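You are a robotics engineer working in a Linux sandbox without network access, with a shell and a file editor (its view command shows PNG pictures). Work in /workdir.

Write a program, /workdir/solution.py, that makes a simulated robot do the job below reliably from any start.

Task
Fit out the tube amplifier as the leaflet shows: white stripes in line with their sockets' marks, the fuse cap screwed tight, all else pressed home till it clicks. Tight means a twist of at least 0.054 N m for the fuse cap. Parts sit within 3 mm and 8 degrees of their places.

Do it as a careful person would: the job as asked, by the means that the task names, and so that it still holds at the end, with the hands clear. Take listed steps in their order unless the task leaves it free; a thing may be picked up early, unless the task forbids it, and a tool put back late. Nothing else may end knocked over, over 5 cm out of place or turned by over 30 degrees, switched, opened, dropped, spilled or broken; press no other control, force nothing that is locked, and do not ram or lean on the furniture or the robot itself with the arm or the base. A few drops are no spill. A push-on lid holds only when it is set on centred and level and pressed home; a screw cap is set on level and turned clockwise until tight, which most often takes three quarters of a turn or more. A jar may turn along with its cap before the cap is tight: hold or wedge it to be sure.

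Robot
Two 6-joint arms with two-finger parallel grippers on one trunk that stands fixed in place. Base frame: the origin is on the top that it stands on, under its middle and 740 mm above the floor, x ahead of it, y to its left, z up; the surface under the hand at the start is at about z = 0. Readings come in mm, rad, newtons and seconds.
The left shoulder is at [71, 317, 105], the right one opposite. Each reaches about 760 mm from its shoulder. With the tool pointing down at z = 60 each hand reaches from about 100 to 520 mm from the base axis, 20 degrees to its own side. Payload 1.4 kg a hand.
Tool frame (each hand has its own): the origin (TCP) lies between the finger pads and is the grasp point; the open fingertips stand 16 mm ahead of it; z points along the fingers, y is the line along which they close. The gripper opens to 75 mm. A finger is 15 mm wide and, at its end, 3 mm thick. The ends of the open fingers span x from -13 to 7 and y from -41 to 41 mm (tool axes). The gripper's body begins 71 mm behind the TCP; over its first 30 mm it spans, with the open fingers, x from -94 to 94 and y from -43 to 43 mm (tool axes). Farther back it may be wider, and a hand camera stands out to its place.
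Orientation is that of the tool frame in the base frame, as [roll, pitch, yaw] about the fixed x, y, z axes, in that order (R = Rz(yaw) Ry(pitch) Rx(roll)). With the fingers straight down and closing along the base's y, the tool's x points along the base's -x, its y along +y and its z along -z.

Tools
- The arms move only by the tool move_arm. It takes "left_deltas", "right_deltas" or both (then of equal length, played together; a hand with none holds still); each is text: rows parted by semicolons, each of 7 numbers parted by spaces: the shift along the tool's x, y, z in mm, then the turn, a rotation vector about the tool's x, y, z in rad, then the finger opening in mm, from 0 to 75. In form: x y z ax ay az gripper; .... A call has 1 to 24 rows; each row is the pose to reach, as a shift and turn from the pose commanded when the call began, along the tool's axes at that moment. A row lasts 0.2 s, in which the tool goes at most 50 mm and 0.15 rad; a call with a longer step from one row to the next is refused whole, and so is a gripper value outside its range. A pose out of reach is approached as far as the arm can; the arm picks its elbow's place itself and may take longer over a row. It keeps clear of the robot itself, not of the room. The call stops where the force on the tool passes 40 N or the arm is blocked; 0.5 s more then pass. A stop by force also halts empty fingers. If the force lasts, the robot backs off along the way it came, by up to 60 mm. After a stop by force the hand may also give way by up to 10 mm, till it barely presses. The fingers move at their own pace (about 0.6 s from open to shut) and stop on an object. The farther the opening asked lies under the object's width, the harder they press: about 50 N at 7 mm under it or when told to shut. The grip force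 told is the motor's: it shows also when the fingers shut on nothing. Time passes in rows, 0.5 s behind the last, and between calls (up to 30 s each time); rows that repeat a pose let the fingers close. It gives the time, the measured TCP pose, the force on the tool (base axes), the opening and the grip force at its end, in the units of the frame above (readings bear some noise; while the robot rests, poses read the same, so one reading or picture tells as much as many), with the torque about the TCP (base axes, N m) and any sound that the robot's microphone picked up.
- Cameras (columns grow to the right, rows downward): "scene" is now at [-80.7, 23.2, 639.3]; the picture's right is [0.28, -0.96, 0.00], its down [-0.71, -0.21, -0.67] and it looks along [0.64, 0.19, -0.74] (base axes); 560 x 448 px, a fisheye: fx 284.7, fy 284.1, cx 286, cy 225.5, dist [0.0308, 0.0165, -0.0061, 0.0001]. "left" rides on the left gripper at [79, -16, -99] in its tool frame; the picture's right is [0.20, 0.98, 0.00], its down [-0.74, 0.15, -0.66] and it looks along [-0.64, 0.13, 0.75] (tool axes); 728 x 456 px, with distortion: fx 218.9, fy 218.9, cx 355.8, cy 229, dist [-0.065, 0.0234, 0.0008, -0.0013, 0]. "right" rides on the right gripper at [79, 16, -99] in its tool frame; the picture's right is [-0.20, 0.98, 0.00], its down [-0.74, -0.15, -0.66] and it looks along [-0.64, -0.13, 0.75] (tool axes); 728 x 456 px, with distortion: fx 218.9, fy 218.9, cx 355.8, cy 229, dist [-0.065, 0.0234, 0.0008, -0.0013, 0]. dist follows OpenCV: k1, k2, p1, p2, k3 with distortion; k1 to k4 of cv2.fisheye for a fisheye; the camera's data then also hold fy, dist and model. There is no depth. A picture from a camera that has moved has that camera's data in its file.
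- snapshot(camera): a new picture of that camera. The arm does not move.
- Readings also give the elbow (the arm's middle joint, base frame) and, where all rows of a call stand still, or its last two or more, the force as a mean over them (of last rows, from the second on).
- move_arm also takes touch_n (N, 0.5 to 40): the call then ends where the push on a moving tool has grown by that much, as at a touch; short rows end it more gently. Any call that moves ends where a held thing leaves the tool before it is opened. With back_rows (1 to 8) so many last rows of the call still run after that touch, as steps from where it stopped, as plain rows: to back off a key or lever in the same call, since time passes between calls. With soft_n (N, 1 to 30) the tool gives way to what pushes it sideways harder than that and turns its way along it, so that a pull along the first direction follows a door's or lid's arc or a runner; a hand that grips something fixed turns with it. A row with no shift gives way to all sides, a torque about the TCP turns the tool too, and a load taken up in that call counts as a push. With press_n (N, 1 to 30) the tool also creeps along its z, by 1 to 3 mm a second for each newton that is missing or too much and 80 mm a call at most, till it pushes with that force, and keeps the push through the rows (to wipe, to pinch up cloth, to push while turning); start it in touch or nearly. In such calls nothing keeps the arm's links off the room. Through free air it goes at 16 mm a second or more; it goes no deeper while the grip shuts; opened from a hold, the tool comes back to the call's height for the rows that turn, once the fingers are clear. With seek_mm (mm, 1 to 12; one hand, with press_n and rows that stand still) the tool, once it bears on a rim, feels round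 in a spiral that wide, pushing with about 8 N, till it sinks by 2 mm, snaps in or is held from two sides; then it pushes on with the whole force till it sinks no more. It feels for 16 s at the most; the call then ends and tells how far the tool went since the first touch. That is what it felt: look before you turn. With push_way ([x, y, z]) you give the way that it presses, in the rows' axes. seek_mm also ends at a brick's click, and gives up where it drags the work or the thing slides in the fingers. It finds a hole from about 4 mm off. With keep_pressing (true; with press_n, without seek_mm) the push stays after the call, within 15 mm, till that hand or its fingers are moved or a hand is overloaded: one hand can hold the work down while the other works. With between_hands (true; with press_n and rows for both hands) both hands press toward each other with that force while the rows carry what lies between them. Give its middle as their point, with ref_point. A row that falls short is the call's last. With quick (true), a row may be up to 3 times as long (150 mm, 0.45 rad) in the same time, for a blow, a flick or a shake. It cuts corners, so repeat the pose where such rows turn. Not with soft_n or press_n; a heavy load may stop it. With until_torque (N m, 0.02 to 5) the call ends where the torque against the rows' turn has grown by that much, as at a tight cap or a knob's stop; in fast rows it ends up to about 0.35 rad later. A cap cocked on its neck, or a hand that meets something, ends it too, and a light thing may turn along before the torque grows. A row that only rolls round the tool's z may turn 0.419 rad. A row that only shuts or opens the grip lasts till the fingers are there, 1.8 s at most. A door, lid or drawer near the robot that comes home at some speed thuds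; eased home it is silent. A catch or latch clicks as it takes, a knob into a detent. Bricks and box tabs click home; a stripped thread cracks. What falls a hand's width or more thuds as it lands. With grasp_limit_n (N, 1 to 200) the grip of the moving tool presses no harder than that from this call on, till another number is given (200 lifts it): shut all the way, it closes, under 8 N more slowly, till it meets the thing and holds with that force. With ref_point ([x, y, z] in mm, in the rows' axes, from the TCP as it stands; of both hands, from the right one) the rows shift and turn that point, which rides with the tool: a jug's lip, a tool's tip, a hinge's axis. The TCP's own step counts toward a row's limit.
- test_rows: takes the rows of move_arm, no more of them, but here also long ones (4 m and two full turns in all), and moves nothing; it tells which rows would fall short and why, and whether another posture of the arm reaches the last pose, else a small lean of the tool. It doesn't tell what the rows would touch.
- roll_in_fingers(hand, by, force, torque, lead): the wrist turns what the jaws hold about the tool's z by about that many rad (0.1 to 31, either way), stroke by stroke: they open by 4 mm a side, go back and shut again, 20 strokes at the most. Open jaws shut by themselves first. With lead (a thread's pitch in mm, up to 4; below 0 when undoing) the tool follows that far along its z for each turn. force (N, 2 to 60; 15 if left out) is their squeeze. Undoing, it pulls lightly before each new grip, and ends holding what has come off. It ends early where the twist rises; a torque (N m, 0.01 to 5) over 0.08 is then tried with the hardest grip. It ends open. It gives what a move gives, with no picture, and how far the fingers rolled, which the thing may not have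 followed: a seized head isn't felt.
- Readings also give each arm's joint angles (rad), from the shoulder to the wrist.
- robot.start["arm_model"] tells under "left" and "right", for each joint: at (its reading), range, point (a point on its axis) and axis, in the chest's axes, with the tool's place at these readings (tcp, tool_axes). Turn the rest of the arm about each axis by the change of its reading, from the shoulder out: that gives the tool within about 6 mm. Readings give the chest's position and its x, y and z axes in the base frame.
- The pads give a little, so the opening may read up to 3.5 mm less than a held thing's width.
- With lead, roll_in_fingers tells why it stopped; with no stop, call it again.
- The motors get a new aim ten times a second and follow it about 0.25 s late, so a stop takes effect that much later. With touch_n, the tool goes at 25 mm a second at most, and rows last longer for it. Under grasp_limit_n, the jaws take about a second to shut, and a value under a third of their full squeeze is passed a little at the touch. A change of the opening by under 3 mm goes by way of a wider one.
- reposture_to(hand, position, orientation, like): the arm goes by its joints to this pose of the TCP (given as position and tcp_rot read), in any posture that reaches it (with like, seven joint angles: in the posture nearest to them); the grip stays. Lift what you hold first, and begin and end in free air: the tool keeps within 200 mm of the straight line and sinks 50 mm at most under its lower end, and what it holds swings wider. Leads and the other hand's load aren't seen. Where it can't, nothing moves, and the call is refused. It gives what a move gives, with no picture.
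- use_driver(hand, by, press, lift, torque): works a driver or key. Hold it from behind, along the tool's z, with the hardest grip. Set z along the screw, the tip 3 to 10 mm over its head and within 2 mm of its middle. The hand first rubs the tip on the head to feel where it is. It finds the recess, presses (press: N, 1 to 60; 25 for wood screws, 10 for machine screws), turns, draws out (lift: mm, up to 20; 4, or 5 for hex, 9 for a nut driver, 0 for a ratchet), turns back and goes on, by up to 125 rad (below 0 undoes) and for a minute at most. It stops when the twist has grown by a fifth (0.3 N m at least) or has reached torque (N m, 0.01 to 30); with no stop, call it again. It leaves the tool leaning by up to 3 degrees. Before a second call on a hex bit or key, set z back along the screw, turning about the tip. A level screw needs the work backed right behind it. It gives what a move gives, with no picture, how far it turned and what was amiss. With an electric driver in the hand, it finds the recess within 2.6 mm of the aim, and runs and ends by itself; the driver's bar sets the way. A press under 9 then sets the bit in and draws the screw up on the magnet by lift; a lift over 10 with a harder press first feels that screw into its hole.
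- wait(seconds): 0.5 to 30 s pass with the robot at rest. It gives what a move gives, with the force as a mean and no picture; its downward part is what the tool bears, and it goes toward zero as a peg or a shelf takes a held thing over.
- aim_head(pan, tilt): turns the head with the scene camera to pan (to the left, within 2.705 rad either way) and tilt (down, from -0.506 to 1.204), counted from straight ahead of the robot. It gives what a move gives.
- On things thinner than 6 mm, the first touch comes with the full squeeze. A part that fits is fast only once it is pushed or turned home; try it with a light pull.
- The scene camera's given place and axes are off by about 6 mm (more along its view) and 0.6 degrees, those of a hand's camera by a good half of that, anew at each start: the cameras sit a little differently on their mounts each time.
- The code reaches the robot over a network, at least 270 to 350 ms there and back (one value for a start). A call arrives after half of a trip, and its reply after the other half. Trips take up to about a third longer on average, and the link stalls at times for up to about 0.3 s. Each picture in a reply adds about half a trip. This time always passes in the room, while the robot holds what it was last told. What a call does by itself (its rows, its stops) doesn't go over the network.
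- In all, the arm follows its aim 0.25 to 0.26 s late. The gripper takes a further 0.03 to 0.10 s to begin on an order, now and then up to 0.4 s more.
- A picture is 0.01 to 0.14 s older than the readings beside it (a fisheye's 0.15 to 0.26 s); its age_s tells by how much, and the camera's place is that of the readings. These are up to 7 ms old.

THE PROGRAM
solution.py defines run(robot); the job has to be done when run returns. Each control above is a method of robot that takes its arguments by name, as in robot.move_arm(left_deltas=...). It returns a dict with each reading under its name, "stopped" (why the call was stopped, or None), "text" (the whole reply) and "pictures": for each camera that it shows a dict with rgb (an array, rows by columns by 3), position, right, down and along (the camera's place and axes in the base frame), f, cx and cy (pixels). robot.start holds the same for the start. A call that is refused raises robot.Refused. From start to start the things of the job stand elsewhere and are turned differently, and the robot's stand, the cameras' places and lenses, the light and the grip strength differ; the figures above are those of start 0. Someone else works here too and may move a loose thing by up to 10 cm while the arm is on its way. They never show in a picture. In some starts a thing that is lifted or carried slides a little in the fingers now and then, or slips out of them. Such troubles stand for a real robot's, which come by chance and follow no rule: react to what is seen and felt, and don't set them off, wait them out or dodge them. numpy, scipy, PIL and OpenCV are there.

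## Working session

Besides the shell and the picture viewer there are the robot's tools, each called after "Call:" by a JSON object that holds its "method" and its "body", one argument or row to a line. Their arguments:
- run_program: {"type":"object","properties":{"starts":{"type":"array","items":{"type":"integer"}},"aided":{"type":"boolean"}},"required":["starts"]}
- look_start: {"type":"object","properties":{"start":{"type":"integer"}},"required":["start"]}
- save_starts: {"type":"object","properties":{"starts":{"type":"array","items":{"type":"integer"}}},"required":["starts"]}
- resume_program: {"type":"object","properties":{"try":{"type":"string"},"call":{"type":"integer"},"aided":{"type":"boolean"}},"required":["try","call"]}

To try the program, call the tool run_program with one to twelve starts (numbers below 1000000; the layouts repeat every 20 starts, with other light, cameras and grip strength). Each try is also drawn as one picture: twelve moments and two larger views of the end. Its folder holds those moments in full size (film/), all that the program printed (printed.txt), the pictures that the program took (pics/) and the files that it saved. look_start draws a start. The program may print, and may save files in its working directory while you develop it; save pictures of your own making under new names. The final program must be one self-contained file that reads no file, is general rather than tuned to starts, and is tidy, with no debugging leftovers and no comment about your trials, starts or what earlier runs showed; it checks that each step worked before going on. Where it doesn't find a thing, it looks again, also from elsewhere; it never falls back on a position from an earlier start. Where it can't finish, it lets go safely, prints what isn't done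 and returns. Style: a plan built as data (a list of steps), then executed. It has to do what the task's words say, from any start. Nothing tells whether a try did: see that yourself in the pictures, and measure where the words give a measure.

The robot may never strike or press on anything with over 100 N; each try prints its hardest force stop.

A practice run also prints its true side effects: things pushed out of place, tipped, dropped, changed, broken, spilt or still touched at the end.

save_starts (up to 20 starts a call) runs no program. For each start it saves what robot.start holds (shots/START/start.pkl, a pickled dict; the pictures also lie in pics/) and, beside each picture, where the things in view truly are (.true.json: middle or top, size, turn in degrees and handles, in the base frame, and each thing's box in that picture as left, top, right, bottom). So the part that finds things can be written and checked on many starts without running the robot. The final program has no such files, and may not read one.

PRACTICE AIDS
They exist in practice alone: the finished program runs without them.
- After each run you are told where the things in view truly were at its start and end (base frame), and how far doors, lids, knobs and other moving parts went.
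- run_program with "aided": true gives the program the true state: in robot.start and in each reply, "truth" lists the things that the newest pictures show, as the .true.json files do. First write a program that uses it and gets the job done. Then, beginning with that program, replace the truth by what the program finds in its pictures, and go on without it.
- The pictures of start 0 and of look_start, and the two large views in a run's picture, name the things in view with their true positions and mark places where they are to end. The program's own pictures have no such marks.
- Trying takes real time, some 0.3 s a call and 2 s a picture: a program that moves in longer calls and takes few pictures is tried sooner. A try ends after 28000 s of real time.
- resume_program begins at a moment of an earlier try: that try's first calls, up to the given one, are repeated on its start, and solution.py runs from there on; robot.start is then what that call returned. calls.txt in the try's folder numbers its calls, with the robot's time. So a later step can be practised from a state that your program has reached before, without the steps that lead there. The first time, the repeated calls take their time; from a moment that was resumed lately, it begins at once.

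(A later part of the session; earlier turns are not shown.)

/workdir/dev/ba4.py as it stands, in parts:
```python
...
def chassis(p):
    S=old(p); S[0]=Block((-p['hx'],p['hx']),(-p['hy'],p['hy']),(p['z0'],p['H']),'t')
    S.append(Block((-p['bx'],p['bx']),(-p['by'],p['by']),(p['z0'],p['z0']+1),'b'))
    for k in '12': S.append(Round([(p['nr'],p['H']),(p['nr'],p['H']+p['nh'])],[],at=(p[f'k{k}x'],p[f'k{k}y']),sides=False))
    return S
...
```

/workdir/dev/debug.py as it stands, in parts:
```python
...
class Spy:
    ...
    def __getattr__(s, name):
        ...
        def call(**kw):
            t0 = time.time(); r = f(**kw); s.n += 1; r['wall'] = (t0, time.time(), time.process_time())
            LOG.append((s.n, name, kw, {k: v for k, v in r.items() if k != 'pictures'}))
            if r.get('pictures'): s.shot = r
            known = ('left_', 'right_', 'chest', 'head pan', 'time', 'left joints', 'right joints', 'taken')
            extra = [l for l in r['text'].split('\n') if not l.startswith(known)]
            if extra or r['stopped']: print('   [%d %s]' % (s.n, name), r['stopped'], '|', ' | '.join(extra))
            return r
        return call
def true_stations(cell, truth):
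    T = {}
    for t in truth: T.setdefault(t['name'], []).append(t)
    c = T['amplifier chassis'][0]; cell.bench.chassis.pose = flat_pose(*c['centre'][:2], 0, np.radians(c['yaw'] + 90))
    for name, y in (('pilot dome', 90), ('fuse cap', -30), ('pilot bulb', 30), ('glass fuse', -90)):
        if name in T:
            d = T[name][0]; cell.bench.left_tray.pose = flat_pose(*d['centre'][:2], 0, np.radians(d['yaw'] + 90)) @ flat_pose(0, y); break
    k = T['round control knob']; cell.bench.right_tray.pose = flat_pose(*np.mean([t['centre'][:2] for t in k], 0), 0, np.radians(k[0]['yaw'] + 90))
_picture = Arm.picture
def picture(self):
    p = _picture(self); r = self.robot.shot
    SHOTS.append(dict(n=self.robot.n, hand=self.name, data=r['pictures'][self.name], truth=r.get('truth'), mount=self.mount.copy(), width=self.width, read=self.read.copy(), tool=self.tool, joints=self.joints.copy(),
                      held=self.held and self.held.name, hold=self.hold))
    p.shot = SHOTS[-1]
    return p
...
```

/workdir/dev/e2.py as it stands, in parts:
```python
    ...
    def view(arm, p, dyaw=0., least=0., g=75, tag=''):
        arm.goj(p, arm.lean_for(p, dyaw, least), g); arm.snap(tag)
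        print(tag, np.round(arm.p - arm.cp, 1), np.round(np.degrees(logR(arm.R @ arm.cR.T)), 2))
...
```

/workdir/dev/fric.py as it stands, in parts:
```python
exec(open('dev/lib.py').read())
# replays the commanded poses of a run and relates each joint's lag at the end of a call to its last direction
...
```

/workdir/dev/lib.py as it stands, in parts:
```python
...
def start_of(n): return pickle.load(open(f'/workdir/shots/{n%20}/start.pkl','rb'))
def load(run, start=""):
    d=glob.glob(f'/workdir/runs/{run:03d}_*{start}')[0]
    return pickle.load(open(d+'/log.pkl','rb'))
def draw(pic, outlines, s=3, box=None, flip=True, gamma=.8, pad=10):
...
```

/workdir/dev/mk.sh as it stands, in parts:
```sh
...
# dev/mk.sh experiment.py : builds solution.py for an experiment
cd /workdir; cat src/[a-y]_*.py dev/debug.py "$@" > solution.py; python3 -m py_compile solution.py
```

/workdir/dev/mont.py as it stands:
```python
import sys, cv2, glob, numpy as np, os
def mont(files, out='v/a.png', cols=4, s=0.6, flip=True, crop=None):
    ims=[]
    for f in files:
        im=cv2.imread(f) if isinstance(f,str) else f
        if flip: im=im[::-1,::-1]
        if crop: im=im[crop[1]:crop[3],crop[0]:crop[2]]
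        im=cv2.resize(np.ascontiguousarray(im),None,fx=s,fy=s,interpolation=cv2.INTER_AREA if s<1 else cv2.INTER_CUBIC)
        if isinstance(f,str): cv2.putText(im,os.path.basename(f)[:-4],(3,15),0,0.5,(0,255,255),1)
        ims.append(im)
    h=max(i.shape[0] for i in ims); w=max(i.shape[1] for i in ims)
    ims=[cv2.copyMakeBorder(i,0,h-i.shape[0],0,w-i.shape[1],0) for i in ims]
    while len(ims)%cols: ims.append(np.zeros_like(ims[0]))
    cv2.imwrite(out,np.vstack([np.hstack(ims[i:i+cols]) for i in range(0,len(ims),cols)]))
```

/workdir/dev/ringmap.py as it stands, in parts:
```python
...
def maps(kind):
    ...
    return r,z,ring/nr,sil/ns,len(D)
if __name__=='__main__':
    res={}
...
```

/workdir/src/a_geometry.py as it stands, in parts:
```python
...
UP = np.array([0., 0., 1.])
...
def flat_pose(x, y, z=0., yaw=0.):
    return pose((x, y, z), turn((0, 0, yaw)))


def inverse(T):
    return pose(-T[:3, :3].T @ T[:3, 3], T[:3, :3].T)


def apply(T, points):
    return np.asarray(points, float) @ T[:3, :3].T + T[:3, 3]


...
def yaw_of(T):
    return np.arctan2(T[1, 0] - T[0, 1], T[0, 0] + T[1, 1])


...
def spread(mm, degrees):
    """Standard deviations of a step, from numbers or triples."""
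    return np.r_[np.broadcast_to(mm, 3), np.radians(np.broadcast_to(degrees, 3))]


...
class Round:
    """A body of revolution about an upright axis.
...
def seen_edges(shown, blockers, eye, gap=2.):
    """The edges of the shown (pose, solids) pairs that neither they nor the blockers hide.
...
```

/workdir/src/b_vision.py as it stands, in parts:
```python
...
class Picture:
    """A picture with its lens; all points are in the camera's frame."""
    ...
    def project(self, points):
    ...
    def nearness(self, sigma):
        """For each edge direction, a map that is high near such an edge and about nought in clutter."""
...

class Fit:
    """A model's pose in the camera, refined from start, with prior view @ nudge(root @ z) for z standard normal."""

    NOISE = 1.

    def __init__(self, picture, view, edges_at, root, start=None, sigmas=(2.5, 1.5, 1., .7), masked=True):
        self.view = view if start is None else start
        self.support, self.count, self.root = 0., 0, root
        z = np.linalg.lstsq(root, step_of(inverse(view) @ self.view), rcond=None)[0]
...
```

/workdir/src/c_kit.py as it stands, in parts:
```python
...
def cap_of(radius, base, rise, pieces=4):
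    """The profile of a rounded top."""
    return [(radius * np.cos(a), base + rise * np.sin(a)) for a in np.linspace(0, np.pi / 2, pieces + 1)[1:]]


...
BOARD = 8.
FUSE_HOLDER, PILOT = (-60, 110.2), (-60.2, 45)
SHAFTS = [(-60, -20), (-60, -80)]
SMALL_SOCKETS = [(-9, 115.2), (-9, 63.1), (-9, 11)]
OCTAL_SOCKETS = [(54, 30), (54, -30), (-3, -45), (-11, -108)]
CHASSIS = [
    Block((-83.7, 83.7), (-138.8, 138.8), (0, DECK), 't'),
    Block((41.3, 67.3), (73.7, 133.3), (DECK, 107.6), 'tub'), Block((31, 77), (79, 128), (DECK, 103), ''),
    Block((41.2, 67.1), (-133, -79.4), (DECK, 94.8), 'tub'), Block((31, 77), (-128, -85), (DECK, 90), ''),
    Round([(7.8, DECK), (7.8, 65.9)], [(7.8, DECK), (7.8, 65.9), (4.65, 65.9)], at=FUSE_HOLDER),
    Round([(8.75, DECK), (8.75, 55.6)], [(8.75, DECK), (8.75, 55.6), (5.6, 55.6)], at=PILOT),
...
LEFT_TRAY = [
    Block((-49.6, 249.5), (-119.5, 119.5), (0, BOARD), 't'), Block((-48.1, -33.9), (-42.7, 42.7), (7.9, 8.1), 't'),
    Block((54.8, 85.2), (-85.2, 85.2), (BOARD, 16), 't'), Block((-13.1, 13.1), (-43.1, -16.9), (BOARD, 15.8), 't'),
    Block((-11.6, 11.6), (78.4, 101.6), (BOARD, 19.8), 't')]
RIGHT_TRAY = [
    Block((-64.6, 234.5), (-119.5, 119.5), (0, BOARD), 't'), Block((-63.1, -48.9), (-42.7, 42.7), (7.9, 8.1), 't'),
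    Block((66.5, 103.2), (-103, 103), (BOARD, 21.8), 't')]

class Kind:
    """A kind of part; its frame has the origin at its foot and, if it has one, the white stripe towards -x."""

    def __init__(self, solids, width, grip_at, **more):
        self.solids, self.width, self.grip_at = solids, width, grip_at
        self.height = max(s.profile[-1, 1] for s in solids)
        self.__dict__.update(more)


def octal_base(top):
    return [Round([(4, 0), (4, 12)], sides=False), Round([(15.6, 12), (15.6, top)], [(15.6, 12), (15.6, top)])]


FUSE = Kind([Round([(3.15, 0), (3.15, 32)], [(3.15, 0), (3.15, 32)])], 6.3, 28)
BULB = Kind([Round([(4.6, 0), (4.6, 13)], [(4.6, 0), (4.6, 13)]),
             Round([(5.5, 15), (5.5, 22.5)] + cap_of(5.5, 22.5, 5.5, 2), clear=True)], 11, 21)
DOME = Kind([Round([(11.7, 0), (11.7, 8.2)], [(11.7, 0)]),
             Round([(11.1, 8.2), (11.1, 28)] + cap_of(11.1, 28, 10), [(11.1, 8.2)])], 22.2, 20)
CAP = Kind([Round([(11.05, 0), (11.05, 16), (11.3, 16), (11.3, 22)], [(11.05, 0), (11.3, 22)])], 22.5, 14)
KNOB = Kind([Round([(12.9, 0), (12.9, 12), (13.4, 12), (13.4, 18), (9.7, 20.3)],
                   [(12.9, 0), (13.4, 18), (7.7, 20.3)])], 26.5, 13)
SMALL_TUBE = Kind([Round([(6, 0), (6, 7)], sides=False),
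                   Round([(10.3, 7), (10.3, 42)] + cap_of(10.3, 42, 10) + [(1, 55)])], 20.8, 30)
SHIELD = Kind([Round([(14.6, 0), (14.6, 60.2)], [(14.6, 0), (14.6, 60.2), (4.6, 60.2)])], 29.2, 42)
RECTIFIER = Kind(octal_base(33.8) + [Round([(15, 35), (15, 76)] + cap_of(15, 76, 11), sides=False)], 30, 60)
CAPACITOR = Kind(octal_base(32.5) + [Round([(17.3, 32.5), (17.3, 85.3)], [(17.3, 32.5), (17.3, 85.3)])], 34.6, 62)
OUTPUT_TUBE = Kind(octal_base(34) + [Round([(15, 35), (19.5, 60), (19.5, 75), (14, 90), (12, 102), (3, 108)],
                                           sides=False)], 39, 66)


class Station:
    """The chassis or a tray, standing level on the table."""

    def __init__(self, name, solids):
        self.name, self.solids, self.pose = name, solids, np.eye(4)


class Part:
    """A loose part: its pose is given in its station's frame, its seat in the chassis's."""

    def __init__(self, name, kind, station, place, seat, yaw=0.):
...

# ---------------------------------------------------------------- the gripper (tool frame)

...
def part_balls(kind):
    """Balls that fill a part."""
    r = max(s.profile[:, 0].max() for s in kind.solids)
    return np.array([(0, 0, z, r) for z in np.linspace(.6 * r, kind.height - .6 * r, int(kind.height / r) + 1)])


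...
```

Call:
{"method": "run_program", "body": {
  "starts": [1,3,5,12],
  "aided": true
}}

```text
start 1: the program ran to its end; ended at 341 s after 198 calls; force stops 0; side effects: none; picture: runs/014_start1/film.png
truly, at the start (base frame, mm): amplifier chassis middle [300.0, 167.0, 54.0], turned -96.0 degrees; glass fuse middle [238.0, 585.0, 24.0], turned -101.0 degrees; pilot bulb middle [215.0, 467.0, 22.0], turned -101.0 degrees; fuse cap middle [227.0, 526.0, 20.0], turned -101.0 degrees; pilot dome middle [204.0, 408.0, 27.0], turned -101.0 degrees; round control knob middle [212.0, -194.0, 18.0], turned -89.0 degrees; round control knob middle [214.0, -274.0, 18.0], turned -89.0 degrees; small tube middle [303.0, 552.0, 38.0], turned -101.0 degrees; small tube middle [290.0, 483.0, 38.0], turned -101.0 degrees; small tube middle [276.0, 415.0, 38.0], turned -101.0 degrees; tube shield middle [372.0, 539.0, 38.0], turned -101.0 degrees; tube shield middle [358.0, 470.0, 38.0], turned -101.0 degrees; tube shield middle [345.0, 401.0, 38.0], turned -101.0 degrees; rectifier tube middle [297.0, -148.0, 54.0], turned -54.0 degrees; can capacitor middle [298.0, -208.0, 54.0], turned -139.0 degrees; output tube middle [298.0, -263.0, 64.0], turned -114.0 degrees
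truly, at the end (base frame, mm): amplifier chassis middle [300.0, 167.0, 54.0], turned -96.0 degrees; pilot dome middle [204.0, 408.0, 27.0], turned -101.0 degrees; round control knob middle [212.0, -194.0, 18.0], turned -89.0 degrees; round control knob middle [214.0, -274.0, 18.0], turned -89.0 degrees; small tube middle [290.0, 483.0, 38.0], turned -101.0 degrees; small tube middle [276.0, 415.0, 38.0], turned -101.0 degrees; tube shield middle [372.0, 539.0, 38.0], turned -101.0 degrees; tube shield middle [358.0, 470.0, 38.0], turned -101.0 degrees; tube shield middle [345.0, 401.0, 38.0], turned -101.0 degrees; rectifier tube middle [297.0, -148.0, 54.0], turned -54.0 degrees; can capacitor middle [298.0, -208.0, 54.0], turned -139.0 degrees; output tube middle [298.0, -263.0, 64.0], turned -114.0 degrees; output tube middle [299.0, -318.0, 64.0], turned -29.0 degrees; amplifier parts board middle [298.0, -233.0, 11.0], turned -89.0 degrees; amplifier parts board middle [319.0, 478.0, 10.0], turned -101.0 degrees; amplifier leaflet middle [575.0, -108.0, 133.0], turned -93.0 degrees
   look 6 dome support 0.70 n 828 [-0.27 -1.08 -1.17  0.36 -0.18 -0.69]
left dome f [2.8 6.5 1.6 3.2 5.  4.3] [0.9 4.5 2.6 4.1 3.9 1.4] bias [-2.  -3.3  2.5  1.4 -1.7 -3.5]
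   look 38 shield 3 support 0.70 n 1027 [ 0.68  0.1  -0.85  0.07 -0.08  0.3 ]
left shield 3 f [1.4 4.8 4.9 4.7 4.8 5. ] [4.4 4.6 3.1 3.  4.6 4.4] bias [-1.   1.5 -2.9  4.   1.1 -1.5]
   look 70 rectifier support 0.66 n 705 [ 1.73  0.9  -0.35 -0.26  0.25  0.38]
left rectifier f [7.5 7.5 1.3 3.2 6.5 6.2] [5.  2.7 2.7 4.3 6.4 7.4] bias [ 0.1 -1.4 -3.4  2.  -1.8  0.3]
   look 103 knob 2 support 0.70 n 702 [-2.48 -3.14  2.31  2.22  0.14 -3.28]
right knob 2 f [ 3.4  3.3 -1.9 -0.7  4.5  4.2] [3.4 9.2 4.5 6.  5.2 3.3] bias [ 2.2 -1.8  1.  -2.3  2.3  1.3]
   look 135 output tube 1 support 0.75 n 1136 [ 1.23  0.61  0.61  0.27  0.32 -0.59]
right output tube 1 f [2.9 9.5 7.3 7.3 4.4 3.5] [2.2 8.9 5.  5.7 4.8 2.1] bias [ 0.  -3.4  2.  -2.7 -1.4  0.5]
   look 167 capacitor support 0.67 n 893 [ 0.89  1.27 -0.66 -0.24  0.28 -0.3 ]
right capacitor f [4.8 7.4 1.3 1.1 9.9 4.3] [1.9 6.3 5.2 3.8 2.9 6.5] bias [-2.   1.9 -5.6  4.  -0.   2.1]

start 3: the program ran to its end; ended at 330 s after 198 calls; force stops 0; side effects: none; picture: runs/014_start3/film.png
truly, at the start (base frame, mm): amplifier chassis middle [374.0, 175.0, 54.0], turned -77.0 degrees; glass fuse middle [269.0, 581.0, 24.0], turned -92.0 degrees; fuse cap middle [267.0, 521.0, 20.0], turned -92.0 degrees; pilot dome middle [263.0, 401.0, 27.0], turned -92.0 degrees; round control knob middle [269.0, -191.0, 18.0], turned -89.0 degrees; round control knob middle [270.0, -271.0, 18.0], turned -89.0 degrees; small tube middle [338.0, 559.0, 38.0], turned -92.0 degrees; small tube middle [336.0, 489.0, 38.0], turned -92.0 degrees; small tube middle [334.0, 419.0, 38.0], turned -92.0 degrees; tube shield middle [408.0, 557.0, 38.0], turned -92.0 degrees; tube shield middle [406.0, 487.0, 38.0], turned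 -92.0 degrees; tube shield middle [404.0, 417.0, 38.0], turned -92.0 degrees; rectifier tube middle [354.0, -145.0, 54.0], turned -54.0 degrees; can capacitor middle [354.0, -205.0, 54.0], turned -139.0 degrees; output tube middle [355.0, -260.0, 64.0], turned -114.0 degrees; output tube middle [355.0, -315.0, 64.0], turned -29.0 degrees
truly, at the end (base frame, mm): amplifier chassis middle [374.0, 175.0, 54.0], turned -77.0 degrees; pilot dome middle [263.0, 401.0, 27.0], turned -92.0 degrees; round control knob middle [269.0, -191.0, 18.0], turned -89.0 degrees; round control knob middle [270.0, -271.0, 18.0], turned -89.0 degrees; small tube middle [338.0, 559.0, 38.0], turned -92.0 degrees; small tube middle [336.0, 489.0, 38.0], turned -92.0 degrees; small tube middle [334.0, 419.0, 38.0], turned -92.0 degrees; tube shield middle [408.0, 557.0, 38.0], turned -92.0 degrees; tube shield middle [406.0, 487.0, 38.0], turned -92.0 degrees; tube shield middle [404.0, 417.0, 38.0], turned -92.0 degrees; rectifier tube middle [354.0, -145.0, 54.0], turned -54.0 degrees; can capacitor middle [354.0, -205.0, 54.0], turned -139.0 degrees; output tube middle [355.0, -260.0, 64.0], turned -114.0 degrees; output tube middle [355.0, -315.0, 64.0], turned -29.0 degrees; amplifier parts board middle [355.0, -230.0, 11.0], turned -89.0 degrees; amplifier parts board middle [366.0, 488.0, 10.0], turned -92.0 degrees
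   look 6 dome support 0.73 n 758 [ 4.65  0.64 -1.35  0.39  1.86  1.05]
left dome f [3.7 4.6 3.7 4.4 3.4 4.2] [1.7 4.4 3.3 4.8 7.4 1.2] bias [ 3.4 -1.   0.9 -0.5  2.   0.9]
   look 38 shield 3 support 0.69 n 1061 [ 2.35 -0.15 -0.28 -0.07  0.31  0.62]
left shield 3 f [1.7 1.6 2.7 3.1 4.5 3.8] [3.3 6.8 0.2 0.9 4.3 6.3] bias [ 3.5 -1.9  4.2 -2.1  2.2  1.4]
   look 70 rectifier support 0.68 n 787 [ 2.07  2.58 -0.15 -0.26  0.31  0.44]
left rectifier f [2.6 3.7 5.3 4.3 5.2 2.3] [0.9 4.7 2.6 2.6 6.5 2.6] bias [ 1.7 -2.1  0.7  0.5 -1.4  2.4]
   look 103 knob 2 support 0.80 n 807 [ 0.01  2.97  3.05  1.31 -0.15 -2.07]
right knob 2 f [1.4 6.4 1.5 0.9 3.6 4.3] [2.3 5.4 3.5 2.9 3.8 1.4] bias [-0.8 -4.2  8.4 -4.7 -0.9 -3.6]
   look 135 output tube 1 support 0.80 n 1098 [ 1.08  2.02 -0.71  0.21  0.   -0.51]
right output tube 1 f [ 2.   3.6 -3.5 -2.8  4.8  6.8] [ 1.4  2.5 -3.8 -2.   5.5  4.7] bias [ 1.7 -1.4  2.  -1.7  3.9 -0.9]
   look 167 capacitor support 0.76 n 697 [ 1.05  0.79 -0.42  0.2   0.24 -0.2 ]
right capacitor f [ 0.9  8.3  0.2 -0.7  4.3  2.9] [ 1.5  9.5 -0.5 -0.1  6.   0.9] bias [ 1.6  1.6 -4.3  0.6  4.1  1. ]

start 5: the program ran to its end; ended at 335 s after 198 calls; force stops 0; side effects: none; picture: runs/014_start5/film.png
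truly, at the start (base frame, mm): amplifier chassis middle [361.0, 188.0, 54.0], turned -91.0 degrees; glass fuse middle [252.0, 577.0, 24.0], turned -86.0 degrees; pilot bulb middle [260.0, 457.0, 22.0], turned -86.0 degrees; fuse cap middle [256.0, 517.0, 20.0], turned -86.0 degrees; pilot dome middle [265.0, 397.0, 27.0], turned -86.0 degrees; round control knob middle [258.0, -189.0, 18.0], turned -93.0 degrees; round control knob middle [255.0, -269.0, 18.0], turned -93.0 degrees; small tube middle [323.0, 562.0, 38.0], turned -86.0 degrees; small tube middle [328.0, 492.0, 38.0], turned -86.0 degrees; small tube middle [333.0, 422.0, 38.0], turned -86.0 degrees; tube shield middle [393.0, 567.0, 38.0], turned -86.0 degrees; tube shield middle [398.0, 497.0, 38.0], turned -86.0 degrees; tube shield middle [403.0, 427.0, 38.0], turned -86.0 degrees; rectifier tube middle [345.0, -148.0, 54.0], turned -58.0 degrees; can capacitor middle [342.0, -208.0, 54.0], turned -143.0 degrees; output tube middle [340.0, -263.0, 64.0], turned -118.0 degrees
truly, at the end (base frame, mm): amplifier chassis middle [361.0, 188.0, 54.0], turned -91.0 degrees; fuse cap middle [256.0, 517.0, 20.0], turned -86.0 degrees; pilot dome middle [265.0, 397.0, 27.0], turned -86.0 degrees; round control knob middle [258.0, -189.0, 18.0], turned -93.0 degrees; round control knob middle [255.0, -269.0, 18.0], turned -93.0 degrees; small tube middle [328.0, 492.0, 38.0], turned -86.0 degrees; small tube middle [333.0, 422.0, 38.0], turned -86.0 degrees; tube shield middle [393.0, 567.0, 38.0], turned -86.0 degrees; tube shield middle [398.0, 497.0, 38.0], turned -86.0 degrees; tube shield middle [403.0, 427.0, 38.0], turned -86.0 degrees; rectifier tube middle [345.0, -148.0, 54.0], turned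 -58.0 degrees; can capacitor middle [342.0, -208.0, 54.0], turned -143.0 degrees; output tube middle [340.0, -263.0, 64.0], turned -118.0 degrees; output tube middle [337.0, -318.0, 64.0], turned -33.0 degrees; amplifier parts board middle [358.0, 494.0, 10.0], turned -86.0 degrees; amplifier parts board middle [341.0, -233.0, 11.0], turned -93.0 degrees
   look 6 dome support 0.63 n 774 [19.53  1.13 -1.67  0.85  8.13 -2.29]
left dome f [2.4 3.8 5.7 4.8 6.1 3.4] [ 2.3  8.3  0.6 -0.4  6.   4.3] bias [-0.4 -1.2 -2.2 -1.1 -3.5 -2.4]
   look 38 shield 3 support 0.66 n 1022 [ 5.16 -1.76 -0.04 -0.03  1.44  0.22]
left shield 3 f [4.2 7.8 3.1 2.3 6.  8.1] [1.8 4.9 0.3 1.1 4.2 2.4] bias [-3.6 -3.1 -3.1  2.5 -4.9 -3. ]
   look 70 rectifier support 0.64 n 672 [ 6.26  2.57  1.34 -0.01  0.84  0.49]
left rectifier f [2.4 3.6 2.2 1.9 4.8 3.9] [ 3.6  7.5 -2.2 -1.7  6.4  2.1] bias [-1.6 -1.8 -1.4  3.5 -4.8 -3.4]
   look 103 knob 2 support 0.76 n 560 [ 6.65 19.65  1.04 -0.48 -0.05  1.82]
right knob 2 f [3.2 5.9 1.2 4.9 6.7 3.4] [ 2.9 10.5  9.2  8.8  7.1  1.8] bias [-1.6 -2.8  4.5 -3.8 -1.2  0.3]
   look 135 output tube 1 support 0.74 n 1138 [ 1.39  0.63 -0.68  0.36 -0.91 -0.96]
right output tube 1 f [1.6 9.5 4.6 4.9 4.  3. ] [ 2.9  4.5 -2.5  0.1  5.1  4.7] bias [-1.3 -1.3 -0.8 -1.7 -2.2  1. ]
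   look 167 capacitor support 0.69 n 847 [ 0.45 -0.5  -1.68 -0.1  -0.28 -0.48]
right capacitor f [2.3 7.3 4.2 4.7 3.7 3.7] [2.2 9.4 1.6 2.2 5.5 4.5] bias [ 0.9 -2.9  1.5 -1.8  1.3 -2.2]

start 12: the program ran to its end; ended at 340 s after 198 calls; force stops 0; side effects: none; picture: runs/014_start12/film.png
truly, at the start (base frame, mm): amplifier chassis middle [327.0, 175.0, 54.0], turned -81.0 degrees; glass fuse middle [260.0, 580.0, 24.0], turned -90.0 degrees; pilot bulb middle [260.0, 460.0, 22.0], turned -90.0 degrees; fuse cap middle [260.0, 520.0, 20.0], turned -90.0 degrees; pilot dome middle [260.0, 400.0, 27.0], turned -90.0 degrees; round control knob middle [271.0, -212.0, 18.0], turned -86.0 degrees; round control knob middle [276.0, -292.0, 18.0], turned -86.0 degrees; small tube middle [330.0, 560.0, 38.0], turned -90.0 degrees; small tube middle [330.0, 490.0, 38.0], turned -90.0 degrees; small tube middle [330.0, 420.0, 38.0], turned -90.0 degrees; tube shield middle [400.0, 560.0, 38.0], turned -90.0 degrees; tube shield middle [400.0, 490.0, 38.0], turned -90.0 degrees; tube shield middle [400.0, 420.0, 38.0], turned -90.0 degrees; rectifier tube middle [353.0, -162.0, 54.0], turned -51.0 degrees; can capacitor middle [357.0, -222.0, 54.0], turned -136.0 degrees; output tube middle [360.0, -276.0, 64.0], turned -111.0 degrees
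truly, at the end (base frame, mm): amplifier chassis middle [327.0, 175.0, 54.0], turned -81.0 degrees; pilot dome middle [260.0, 400.0, 27.0], turned -90.0 degrees; round control knob middle [271.0, -212.0, 18.0], turned -86.0 degrees; round control knob middle [276.0, -292.0, 18.0], turned -86.0 degrees; small tube middle [330.0, 490.0, 38.0], turned -90.0 degrees; small tube middle [330.0, 420.0, 38.0], turned -90.0 degrees; tube shield middle [400.0, 560.0, 38.0], turned -90.0 degrees; tube shield middle [400.0, 490.0, 38.0], turned -90.0 degrees; tube shield middle [400.0, 420.0, 38.0], turned -90.0 degrees; rectifier tube middle [353.0, -162.0, 54.0], turned -51.0 degrees; can capacitor middle [357.0, -222.0, 54.0], turned -136.0 degrees; output tube middle [360.0, -276.0, 64.0], turned -111.0 degrees; output tube middle [364.0, -331.0, 64.0], turned -26.0 degrees; amplifier parts board middle [358.0, -247.0, 11.0], turned -86.0 degrees; amplifier parts board middle [360.0, 490.0, 10.0], turned -90.0 degrees; toaster browning dial middle [130.0, 832.0, 38.0], turned to 100.0 degrees (shut 0.0, open 250.0)
truly, parts that move: toaster browning dial turns from 0 (shut) to 250 (open) degrees: 100 at the start, 100 to 100 on the way, 100 at the end
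   look 6 dome support 0.73 n 777 [ 7.98  3.37 -1.   -1.06  3.43 -1.49]
left dome f [6.7 5.4 7.2 8.5 5.9 6.7] [3.1 2.3 4.3 2.8 5.9 3.1] bias [-4.5 -2.4 -1.4 -0.5 -3.4 -4.5]
   look 38 shield 3 support 0.68 n 1077 [ 2.76 -1.48 -0.82  0.01  0.41  0.23]
left shield 3 f [2.  5.7 1.7 1.3 6.4 4.7] [2.9 4.2 4.  3.  5.1 6.1] bias [ 1.2 -1.4  2.7 -0.1  2.   1.7]
   look 70 rectifier support 0.66 n 750 [2.51 0.29 0.53 0.08 0.43 0.36]
left rectifier f [-0.2  4.4  4.7  0.9  1.2  1.8] [-2.   7.8  3.   2.7  0.2 -0.2] bias [-0.   2.4 -2.1 -0.2  0.5 -0.5]
   look 103 knob 2 support 0.75 n 619 [13.3   0.62  5.64 -1.41  3.6  -0.18]
right knob 2 f [1.3 7.5 5.2 4.8 2.5 3. ] [3.3 6.2 2.1 3.  3.9 3.4] bias [-1.5 -4.7  3.  -0.8 -2.1 -2. ]
   look 135 output tube 1 support 0.75 n 1092 [ 1.94  2.36 -0.66 -0.44  0.42 -0.65]
right output tube 1 f [2.3 5.9 4.5 5.7 2.6 3.1] [2.1 8.  4.8 3.8 3.3 4.6] bias [ 0.2  0.6 -1.4  1.1  2.5  1.8]
   look 167 capacitor support 0.71 n 782 [ 0.25 -0.17 -0.16 -0.13  0.29 -0.64]
right capacitor f [ 3.4  8.6  0.4 -1.2  4.   3.7] [-1.9  7.6  1.9  1.7 -1.5  7.6] bias [ 0.9 -7.6 10.8 -8.5 -1.7  2. ]
```

```bash
cd /workdir && cat > /tmp/p.py <<'EOF'
import pickle,glob,numpy as np
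np.set_printoptions(precision=2,suppress=True,linewidth=200)
O=[o for f in glob.glob('runs/014_*/out.pkl') for o in pickle.load(open(f,'rb'))]
rms=lambda L:np.sqrt(np.mean(np.square(L),0))
for h in ('left','right'):
  for name in dict.fromkeys(o[1] for o in O if o[0]==h):
    for m in 'UD':
        S=[o for o in O if o[0]==h and o[2]==m and o[1]==name]; D=[o for o in S if o[6] is not None]
        print(h,name.ljust(14),m,'miss read',rms([o[4] for o in S]),'seen',rms([o[5] for o in S]),'| descent read',rms([o[6] for o in D]),'seen',rms([o[7] for o in D]))
EOF
python3 /tmp/p.py
```

```text
left dome           U miss read [0.84 0.56 0.55] seen [0.72 0.78 0.63] | descent read [0.46 0.36 0.53] seen [0.51 0.32 0.5 ]
left dome           D miss read [0.87 0.79 0.59] seen [0.84 0.79 0.54] | descent read [0.84 0.34 0.67] seen [0.61 0.23 0.62]
left shield 3       U miss read [0.52 0.4  0.93] seen [0.55 0.62 0.9 ] | descent read [0.75 0.48 0.72] seen [0.66 0.49 0.71]
left shield 3       D miss read [0.76 0.37 0.82] seen [0.74 0.64 0.86] | descent read [0.87 0.27 0.74] seen [0.86 0.19 0.77]
left rectifier      U miss read [0.62 0.63 0.56] seen [0.56 0.65 0.62] | descent read [0.51 0.57 0.72] seen [0.46 0.55 0.73]
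left rectifier      D miss read [0.79 0.71 0.64] seen [0.79 0.87 0.59] | descent read [0.74 0.42 0.81] seen [0.65 0.11 0.82]
right knob 2         U miss read [0.62 0.76 0.66] seen [0.8  0.74 0.63] | descent read [0.96 0.91 2.63] seen [0.76 0.85 2.68]
right knob 2         D miss read [0.57 0.7  0.85] seen [0.62 0.68 1.03] | descent read [0.5  0.72 1.53] seen [0.36 0.75 1.49]
right output tube 1  U miss read [0.49 0.62 0.89] seen [0.51 0.57 0.92] | descent read [0.56 0.76 1.45] seen [0.75 0.65 1.51]
right output tube 1  D miss read [0.7  1.15 1.  ] seen [0.83 1.11 1.07] | descent read [0.63 1.15 2.46] seen [0.63 1.03 2.53]
right capacitor      U miss read [0.57 0.67 0.9 ] seen [0.61 0.71 0.96] | descent read [0.5  0.72 1.05] seen [0.53 0.66 1.02]
right capacitor      D miss read [0.65 0.63 1.48] seen [0.89 0.82 1.47] | descent read [0.51 0.75 1.61] seen [0.41 0.62 1.69]
```

```bash
cd /workdir && mkdir -p old && cp -r src old/src_v1 && python3 - <<'EOF'
import re
p='src/c_kit.py'; s=open(p).read()
a=s.index('class Kind:'); b=s.index('# ---------------------------------------------------------------- the gripper')
new='''class Kind:
    """A kind of part; its frame has the origin at its foot and, if it has one, the white stripe towards -x.

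    The fingers take it at grip_at above its foot, where it is width thick, with force newtons.
    Over the chassis its foot is free above free_at, meets the socket at rim_at and is home at home_at.
    """

    def __init__(self, solids, width, grip_at, force, free_at, rim_at, home_at, keyed=False, most_lean=65):
        self.solids, self.width, self.grip_at, self.force = solids, width, grip_at, force
        self.free_at, self.rim_at, self.home_at = free_at, rim_at, home_at
        self.keyed, self.most_lean = keyed, most_lean
        self.height = max(s.profile[-1, 1] for s in solids)
        self.radius = max(s.profile[:, 0].max() for s in solids)


def cylinder(radius, bottom, top, **more):
    return Round([(radius, bottom), (radius, top)], [(radius, bottom), (radius, top)], **more)


def octal(base_top, body, width, grip_at):
    solids = [Round([(4, 0), (4, 11.8)], sides=False), cylinder(BASE_RADIUS, 11.8, base_top), *body]
    return Kind(solids, width, grip_at, 30, 57.1, 57.1, 45.5, keyed=True)


BASE_RADIUS = 15.55
FUSE = Kind([Round([(3.1, 0), (3.1, 32)], [(3.1, 0), (3.1, 5.8), (3.1, 26.2), (3.1, 31.8)])],
            6.2, 27, 12, 66, 66, 46)
BULB = Kind([cylinder(4.6, 0, 12.4), Round([(5.45, 15), (5.45, 22.5)] + cap_of(5.45, 22.5, 5.5, 2), clear=True)],
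            11, 21, 15, 55.6, 55.6, 46)
DOME = Kind([Round([(11.7, 0), (11.7, 9)], [(11.7, 0)]),
             Round([(11.25, 9), (11.25, 28)] + cap_of(11.25, 28, 10), [(11.25, 9.2)])],
            22.5, 20, 22, 74, 55.6, 46)
CAP = Kind([Round([(11.2, 0), (11.2, 17), (11.3, 17), (11.3, 22.6), (9, 24)], [(11.2, .2), (11.3, 22.6)])],
           22.5, 14, 20, 78, 66, 63, most_lean=0)
KNOB = Kind([Round([(13.3, 0), (13.4, 18), (9.7, 20.3)], [(13.3, .4), (13.4, 18), (7.8, 20.2)])],
            26.5, 13, 25, 61.3, 61.3, 49)
SMALL_TUBE = Kind([Round([(6, 0), (6, 8)], sides=False),
                   Round([(4.85, 19.6), (4.85, 36)], [(4.85, 19.6), (8.5, 18.4), (8.5, 37.6)]),
                   Round([(10.3, 8), (10.3, 43)] + cap_of(10.3, 43, 9) + [(1, 55)], [(10.3, 8.2)], clear=True)],
                  20.6, 30, 22, 59.6, 54, 47)
SHIELD = Kind([Round([(14.7, 0), (14.6, 60.2)], [(14.7, .2), (14.6, 60), (4.9, 60.8)])],
              29.2, 42, 25, 102, 59.6, 46)
RECTIFIER = octal(33, [Round([(8.4, 46), (8.4, 66)], [(8.4, 46), (12, 44), (12, 71.4)]),
                       Round([(14.3, 34), (14.3, 77)] + cap_of(14.3, 77, 10), clear=True)], 28.6, 60)
CAPACITOR = octal(33.4, [cylinder(17.4, 33.4, 86)], 34.8, 62)
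OUTPUT_TUBE = octal(33.8, [Round([(9.25, 49.8), (9.25, 78)], [(9.25, 49.8), (11.6, 47.8), (11.6, 83.2)]),
                           Round([(15, 35), (15.8, 40), (19.3, 61), (19.4, 72), (13.5, 87), (13.3, 100), (5, 108)],
                                 clear=True)], 38.6, 66)


class Station:
    """The chassis or a tray, standing level on the table, somewhere within area (x and y ranges)."""

    def __init__(self, name, solids, area):
        self.name, self.solids, self.area, self.pose = name, solids, area, np.eye(4)


class Part:
    """A loose part: its pose is given in its station's frame, its seat in the chassis's."""

    def __init__(self, name, kind, station, place, socket, yaw=0.):
        self.name, self.kind, self.station = name, kind, station
        self.pose, self.seat = flat_pose(*place, np.radians(yaw)), flat_pose(*socket, kind.home_at)
        self.fitted = False

    def in_base(self):
        return self.station.pose @ self.pose


class Bench:
    """What stands on the table. The parts begin in their trays' holders; pictures confirm or correct that."""

    def __init__(self):
        self.chassis = Station('chassis', CHASSIS, ((160, 500), (-60, 340)))
        left = Station('left tray', LEFT_TRAY, ((90, 400), (280, 640)))
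        right = Station('right tray', RIGHT_TRAY, ((90, 400), (-440, -60)))
        self.stations, self.fixtures = [self.chassis, left, right], []
        parts = [
            Part('bulb', BULB, left, (0, -30, BOARD), PILOT),
            Part('fuse', FUSE, left, (0, 90, BOARD), FUSE_HOLDER),
            Part('dome', DOME, left, (0, -90, BOARD), PILOT),
            Part('fuse cap', CAP, left, (0, 30, BOARD), FUSE_HOLDER),
            Part('knob 1', KNOB, right, (0, 40, BOARD), SHAFTS[0]),
            Part('knob 2', KNOB, right, (0, -40, BOARD), SHAFTS[1]),
            Part('rectifier', RECTIFIER, right, (85, 85, 10), OCTAL_SOCKETS[0], 35),
            Part('capacitor', CAPACITOR, right, (85, 25, 10), OCTAL_SOCKETS[1], -50),
            Part('output tube 1', OUTPUT_TUBE, right, (85, -30, 10), OCTAL_SOCKETS[2], -25),
            Part('output tube 2', OUTPUT_TUBE, right, (85, -85, 10), OCTAL_SOCKETS[3], 60)]
        for k, (y, socket) in enumerate(zip((-70, 0, 70), SMALL_SOCKETS[::-1])):
            parts.append(Part(f'small tube {k + 1}', SMALL_TUBE, left, (70, y, 10), socket))
            parts.append(Part(f'shield {k + 1}', SHIELD, left, (140, y, BOARD), socket))
        self.parts = {part.name: part for part in parts}

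    def parts_at(self, station, but=()):
        return [(p.pose, p.kind.solids) for p in self.parts.values() if p.station is station and p not in but]

    def obstacles(self, but=()):
        found = [(s.pose, s.solids) for s in self.stations] + self.fixtures
        return found + [(p.in_base(), p.kind.solids) for p in self.parts.values() if p.station and p not in but]


'''
s=s[:a]+new+s[b:]
s=s.replace('''    r = max(s.profile[:, 0].max() for s in kind.solids)
    return np''','''    r = kind.radius
    return np''')
open(p,'w').write(s)
p='src/b_vision.py'; s=open(p).read()
s=s.replace('''class Fit:''','''def flat_poses(places, z=0.):
    """A stack of level poses from rows of x, y and yaw."""
    T = np.tile(np.eye(4), (len(places), 1, 1))
    T[:, :3, :3] = Rotation.from_rotvec(places[:, 2:] * UP).as_matrix()
    T[:, :2, 3], T[:, 2, 3] = places[:, :2], z
    return T


def sweep(picture, views, rows, maps, most=160):
    """How well a model's edges lie on the picture's, for each of many poses of the model in the camera."""
    rows = rows[np.unique(np.linspace(0, len(rows) - 1, min(most, len(rows))).astype(int))].astype(np.float32)
    scores = []
    for chunk in np.array_split(views.astype(np.float32), len(views) // 1000 + 1):
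        axes = chunk[:, :3, :3].transpose(0, 2, 1)
        points = rows[:, :3] @ axes + chunk[:, None, :3, 3]
        pixels = picture.project(points)
        along = picture.project(points + rows[:, 3:6] @ axes) - pixels
        ways = np.rint(np.arctan2(along[..., 0], -along[..., 1]) * len(maps) / np.pi).astype(int) % len(maps)
        u, v = np.rint(pixels.clip(0, (picture.width - 1, picture.height - 1))).astype(int).transpose(2, 0, 1)
        scores.append(maps[ways, v, u].mean(1))
    return np.concatenate(scores)


def best_places(places, scores, count, apart):
    """The count best places (rows of x, y, ...) that lie at least apart from each other."""
    chosen, scores = [], scores.copy()
    while len(chosen) < count and scores.max() > -1:
        chosen.append(places[np.argmax(scores)])
        scores[np.linalg.norm(places[:, :2] - chosen[-1][:2], axis=1) < apart] = -1
    return chosen


def grid(*ranges):
    """All combinations of values from (first, last, step) ranges."""
    axes = np.meshgrid(*[np.arange(a, b + step / 2, step) for a, b, step in ranges], indexing='ij')
    return np.stack(axes, -1).reshape(-1, len(ranges))


class Fit:''')
open(p,'w').write(s)
EOF
cat > dev/scene.py <<'EOF'
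exec(open('dev/lib.py').read())
exec('def true_stations'+open('dev/debug.py').read().split('def true_stations')[1].split('_picture =')[0])
def locate(bench, station, picture):
    shown = [(np.eye(4), station.solids)] + bench.parts_at(station)
    camera = inverse(picture.told)
    def edges_at(view): return seen_edges(shown, [], inverse(view)[:3, 3], 4.)
    (x0, x1), (y0, y1) = station.area
    places = grid((x0, x1, 12), (y0, y1, 12), (-.7, .7, .07))
    rows = edges_at(camera @ flat_pose((x0 + x1) / 2, (y0 + y1) / 2))
    scores = sweep(picture, camera @ flat_poses(places), rows, picture.nearness(3.))
    fits, fine = [], picture.nearness(1.2)
    for place in best_places(places, scores, 6, 25):
        near = place + grid((-12, 12, 3), (-12, 12, 3), (-.08, .08, .02))
        views = camera @ flat_poses(near)
        s = sweep(picture, views, edges_at(views[len(views) // 2]), fine, 300); view = views[np.argmax(s)]
        fit = Fit(picture, view, edges_at, np.diag(spread((4, 4, 4), (.4, .4, 1.2))), sigmas=(1.5, 1., .7))
        fit.coarse = s.max(); fit.score = sweep(picture, fit.view[None], edges_at(fit.view), fine, 1000)[0]; fit.planar = view
        fits.append(fit)
    return sorted(fits, key=lambda f: -f.score)
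if __name__=='__main__':
  ims=[]
  for n in range(int(sys.argv[1]),int(sys.argv[2])):
    S=start_of(n); pic=Picture(S['pictures']['scene']); B=Bench()
    class C: bench=Bench()
    true_stations(C,json.load(open(f'shots/{n}/pics/000_scene.true.json'))['things'])
    o=[]; t=time.time(); O=[]
    for st,tr in zip(B.stations,C.bench.stations):
        F=locate(B,st,pic); T=pic.told@F[0].view; P=pic.told@F[0].planar; O.append((F[0].outline.pixels,F[0].weight))
        second=[f for f in F if np.linalg.norm((f.view-F[0].view)[:3,3])>20]
        o.append('%s %.2f/%.2f sup %.2f e(%3.0f %3.0f %3.0f %4.1f) p(%3.0f %3.0f)'%(st.name[:1],F[0].score,second[0].score if second else 0,F[0].support,*(T-tr.pose)[:3,3],np.degrees(yaw_of(T)-yaw_of(tr.pose)),*(P-tr.pose)[:2,3]))
    print(n,' | '.join(o),'%.1fs'%(time.time()-t),flush=True)
    cv2.imwrite(f'/tmp/sc{n}.png',draw(pic,O,s=2,flip=False))
EOF
(python3 dev/scene.py 0 10 > /tmp/a.txt 2>&1 & python3 dev/scene.py 10 20 > /tmp/b.txt 2>&1; wait; cat /tmp/a.txt /tmp/b.txt)
```

```text
Traceback (most recent call last):
  File "/workdir/dev/scene.py", line 25, in <module>
    true_stations(C,json.load(open(f'shots/{n}/pics/000_scene.true.json'))['things'])
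    ~~~~~~~~~~~~~^^^^^^^^^^^^^^^^^^^^^^^^^^^^^^^^^^^^^^^^^^^^^^^^^^^^^^^^^^^^^^^^^^^^
  File "<string>", line 7, in true_stations
AttributeError: 'Bench' object has no attribute 'left_tray'
Traceback (most recent call last):
  File "/workdir/dev/scene.py", line 25, in <module>
    true_stations(C,json.load(open(f'shots/{n}/pics/000_scene.true.json'))['things'])
    ~~~~~~~~~~~~~^^^^^^^^^^^^^^^^^^^^^^^^^^^^^^^^^^^^^^^^^^^^^^^^^^^^^^^^^^^^^^^^^^^^
  File "<string>", line 7, in true_stations
AttributeError: 'Bench' object has no attribute 'left_tray'
```

```bash
cd /workdir && sed -i 's/cell.bench.left_tray/cell.bench.stations[1]/; s/cell.bench.right_tray/cell.bench.stations[2]/' dev/debug.py && export OMP_NUM_THREADS=1 OPENBLAS_NUM_THREADS=1 && (python3 dev/scene.py 0 10 > /tmp/a.txt 2>&1 & python3 dev/scene.py 10 20 > /tmp/b.txt 2>&1; wait; cat /tmp/a.txt /tmp/b.txt)
```

```text
0 c 0.61/0.27 sup 0.73 e( -3   1   3  0.2) p( -1   1) | l 0.51/0.29 sup 0.64 e(  2   4  -2 -0.3) p(  5  15) | r 0.53/0.26 sup 0.65 e(  0  -1   1  0.1) p(  2  -1) 2.8s
1 c 0.60/0.29 sup 0.73 e(-12  -2   4 -0.1) p(-11  -2) | l 0.48/0.27 sup 0.61 e(-10   0   0  0.3) p(-11  -0) | r 0.53/0.22 sup 0.64 e( -8  -4   3  0.2) p( -6  -5) 2.8s
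2 c 0.59/0.26 sup 0.70 e(  4   5  -1  0.2) p(  1   4) | l 0.47/0.28 sup 0.56 e(  8   9  -7  0.2) p(  8  16) | r 0.53/0.23 sup 0.64 e(  7   3  -2  0.1) p(  7   3) 2.7s
3 c 0.59/0.27 sup 0.76 e( -5   4   5 -1.0) p(-10   2) | l 0.52/0.30 sup 0.70 e(  0   9   5 -0.3) p(  4  17) | r 0.56/0.27 sup 0.68 e( -7   4   3 -0.5) p( -6   4) 2.3s
4 c 0.60/0.27 sup 0.71 e(  3  13   4  0.2) p(  5  14) | l 0.54/0.30 sup 0.67 e(  5  14   1  0.2) p(  6  15) | r 0.54/0.20 sup 0.64 e(  7  12  -1  0.2) p(  6  11) 2.6s
5 c 0.60/0.29 sup 0.76 e(  1   2  -8  0.3) p( -6   1) | l 0.51/0.29 sup 0.67 e( -0   2  -9  0.6) p(-10  -9) | r 0.53/0.26 sup 0.66 e(  6   2  -7  1.5) p( -1  -7) 2.7s
6 c 0.61/0.28 sup 0.75 e(  2  -1   3 -0.1) p(  2  -1) | l 0.54/0.31 sup 0.69 e(  7   1   0 -0.5) p(  7  -4) | r 0.50/0.24 sup 0.62 e( -0  -1   3 -0.6) p(  1  -2) 2.6s
7 c 0.61/0.28 sup 0.74 e( -5   1  -2 -0.1) p( -6   1) | l 0.49/0.31 sup 0.63 e( -1   4  -9 -0.3) p( -4  15) | r 0.53/0.24 sup 0.65 e( -2   1   0  0.7) p( -1  -1) 2.5s
8 c 0.63/0.28 sup 0.75 e(  2  -0   4 -0.1) p(  4   1) | l 0.49/0.28 sup 0.65 e(  5   1   3 -0.0) p(  3 -10) | r 0.54/0.23 sup 0.68 e(  3  -2  -0  0.6) p(  7 -13) 2.6s
9 c 0.61/0.26 sup 0.72 e(  1   1   8 -0.1) p(  4   3) | l 0.47/0.29 sup 0.61 e(  4   5   4  0.6) p(  3  -1) | r 0.54/0.17 sup 0.67 e(  4   0   3  0.3) p(  7  -0) 2.5s
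10 c 0.60/0.29 sup 0.70 e( 10  -7   6 -0.5) p( 14  -6) | l 0.47/0.27 sup 0.59 e( 14  -6   3 -0.1) p( 12 -18) | r 0.51/0.23 sup 0.61 e( 12  -9   5 -0.2) p( 14  -4) 3.0s
11 c 0.61/0.28 sup 0.73 e(  2   0   7  0.8) p(  6   3) | l 0.51/0.30 sup 0.67 e(  6   4   1 -0.1) p(  7   5) | r 0.54/0.26 sup 0.66 e(  6  -1   6  0.8) p(  9  -3) 2.8s
12 c 0.60/0.26 sup 0.69 e(-12  -0   1  0.4) p(-14  -1) | l 0.52/0.30 sup 0.64 e(-14   2  -0  0.7) p(-17  -6) | r 0.53/0.23 sup 0.64 e( -6  -2  -1  0.6) p(-15   4) 2.6s
13 c 0.60/0.28 sup 0.72 e(  9   2  -1  0.3) p(  5   1) | l 0.56/0.32 sup 0.66 e( 13   3  -4 -0.2) p( 10   2) | r 0.49/0.24 sup 0.60 e(  9   2  -3  0.2) p(  8   2) 2.3s
14 c 0.61/0.30 sup 0.73 e(  2  -1   1 -0.1) p(  3  -1) | l 0.51/0.30 sup 0.67 e(  6  -0  -5 -0.1) p(  1  -6) | r 0.53/0.26 sup 0.64 e(  2  -2   4 -0.3) p(  4  -2) 2.5s
15 c 0.62/0.27 sup 0.72 e( -2   4   2  0.3) p( -2   4) | l 0.50/0.31 sup 0.63 e(  0   5   1  0.1) p( -2  -6) | r 0.53/0.24 sup 0.66 e( -1   3   2  0.0) p( -5  15) 2.7s
16 c 0.62/0.29 sup 0.72 e(  3  -4  -1  0.0) p(  1  -5) | l 0.47/0.29 sup 0.62 e(  9  -2  -4 -0.2) p(  4  -6) | r 0.55/0.26 sup 0.71 e(  4  -5  -4 -0.0) p( -0   5) 2.6s
17 c 0.61/0.28 sup 0.71 e( -7  -1   1 -0.9) p( -6  -1) | l 0.40/0.25 sup 0.56 e(  2   5  -3 -0.7) p(  3  12) | r 0.52/0.24 sup 0.67 e(-12  -2  -2 -0.9) p(-14  -0) 2.5s
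18 c 0.59/0.27 sup 0.72 e( -1   2   6 -0.0) p(  1   3) | l 0.45/0.29 sup 0.59 e(  3   5   3 -0.0) p(  3   6) | r 0.55/0.26 sup 0.64 e(  1   2   2  0.1) p(  3   1) 2.5s
19 c 0.61/0.26 sup 0.73 e(  9   3   2  0.2) p(  9   2) | l 0.50/0.31 sup 0.63 e( 13   6   0  0.1) p( 22   6) | r 0.53/0.25 sup 0.65 e( 12   2  -2  0.4) p( 16  -1) 2.6s
```

```bash
cd /workdir && ls runs/014_start1/pics | head -4; cat runs/014_start1/pics/$(ls runs/014_start1/pics | grep json | sed -n 5p); df -h /workdir | tail -1; du -sh runs; cat > /tmp/p.py <<'EOF'
exec(open('dev/lib.py').read())
exec('def true_stations'+open('dev/debug.py').read().split('def true_stations')[1].split('_picture =')[0])
for run,st in [(12,1),(12,3),(12,4),(12,5),(12,8),(12,12),(10,0),(10,2),(10,7),(10,11)]:
    LOG,SH=load(run,'start%d'%st)
    class C: bench=Bench()
    true_stations(C,json.load(open(f'shots/{st}/pics/000_scene.true.json'))['things'])
    L=[t for sh in SH for t in sh['truth'] or [] if 'leaflet' in t['name']]
    L+=[t for f in glob.glob(f'shots/{st}/pics/*.true.json') for t in json.load(open(f))['things'] if 'leaflet' in t['name']]
    if L: t=L[0]; print(st,t['centre'],t['size'],t['yaw'],t['tilt'],'in chassis',apply(inverse(C.bench.chassis.pose),t['centre']).round(),'in tray',apply(inverse(C.bench.stations[2].pose),t['centre']).round())
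EOF
python3 /tmp/p.py
```

```text
000_left.json
000_left.png
000_right.json
000_right.png
{"position": [138.4, -159.8, 240.5], "right": [-0.6873, 0.726, 0.0225], "down": [0.5114, 0.4617, 0.7247], "along": [0.5158, 0.5097, -0.6887], "f": 218.9, "cx": 355.8, "cy": 229.0, "fy": 218.9, "dist": [-0.065, 0.0234, 0.0008, -0.0013, 0], "model": "radial", "age_s": 0.047}/dev/vda        252G  2.5G   79G   3% /
1002M	runs
```

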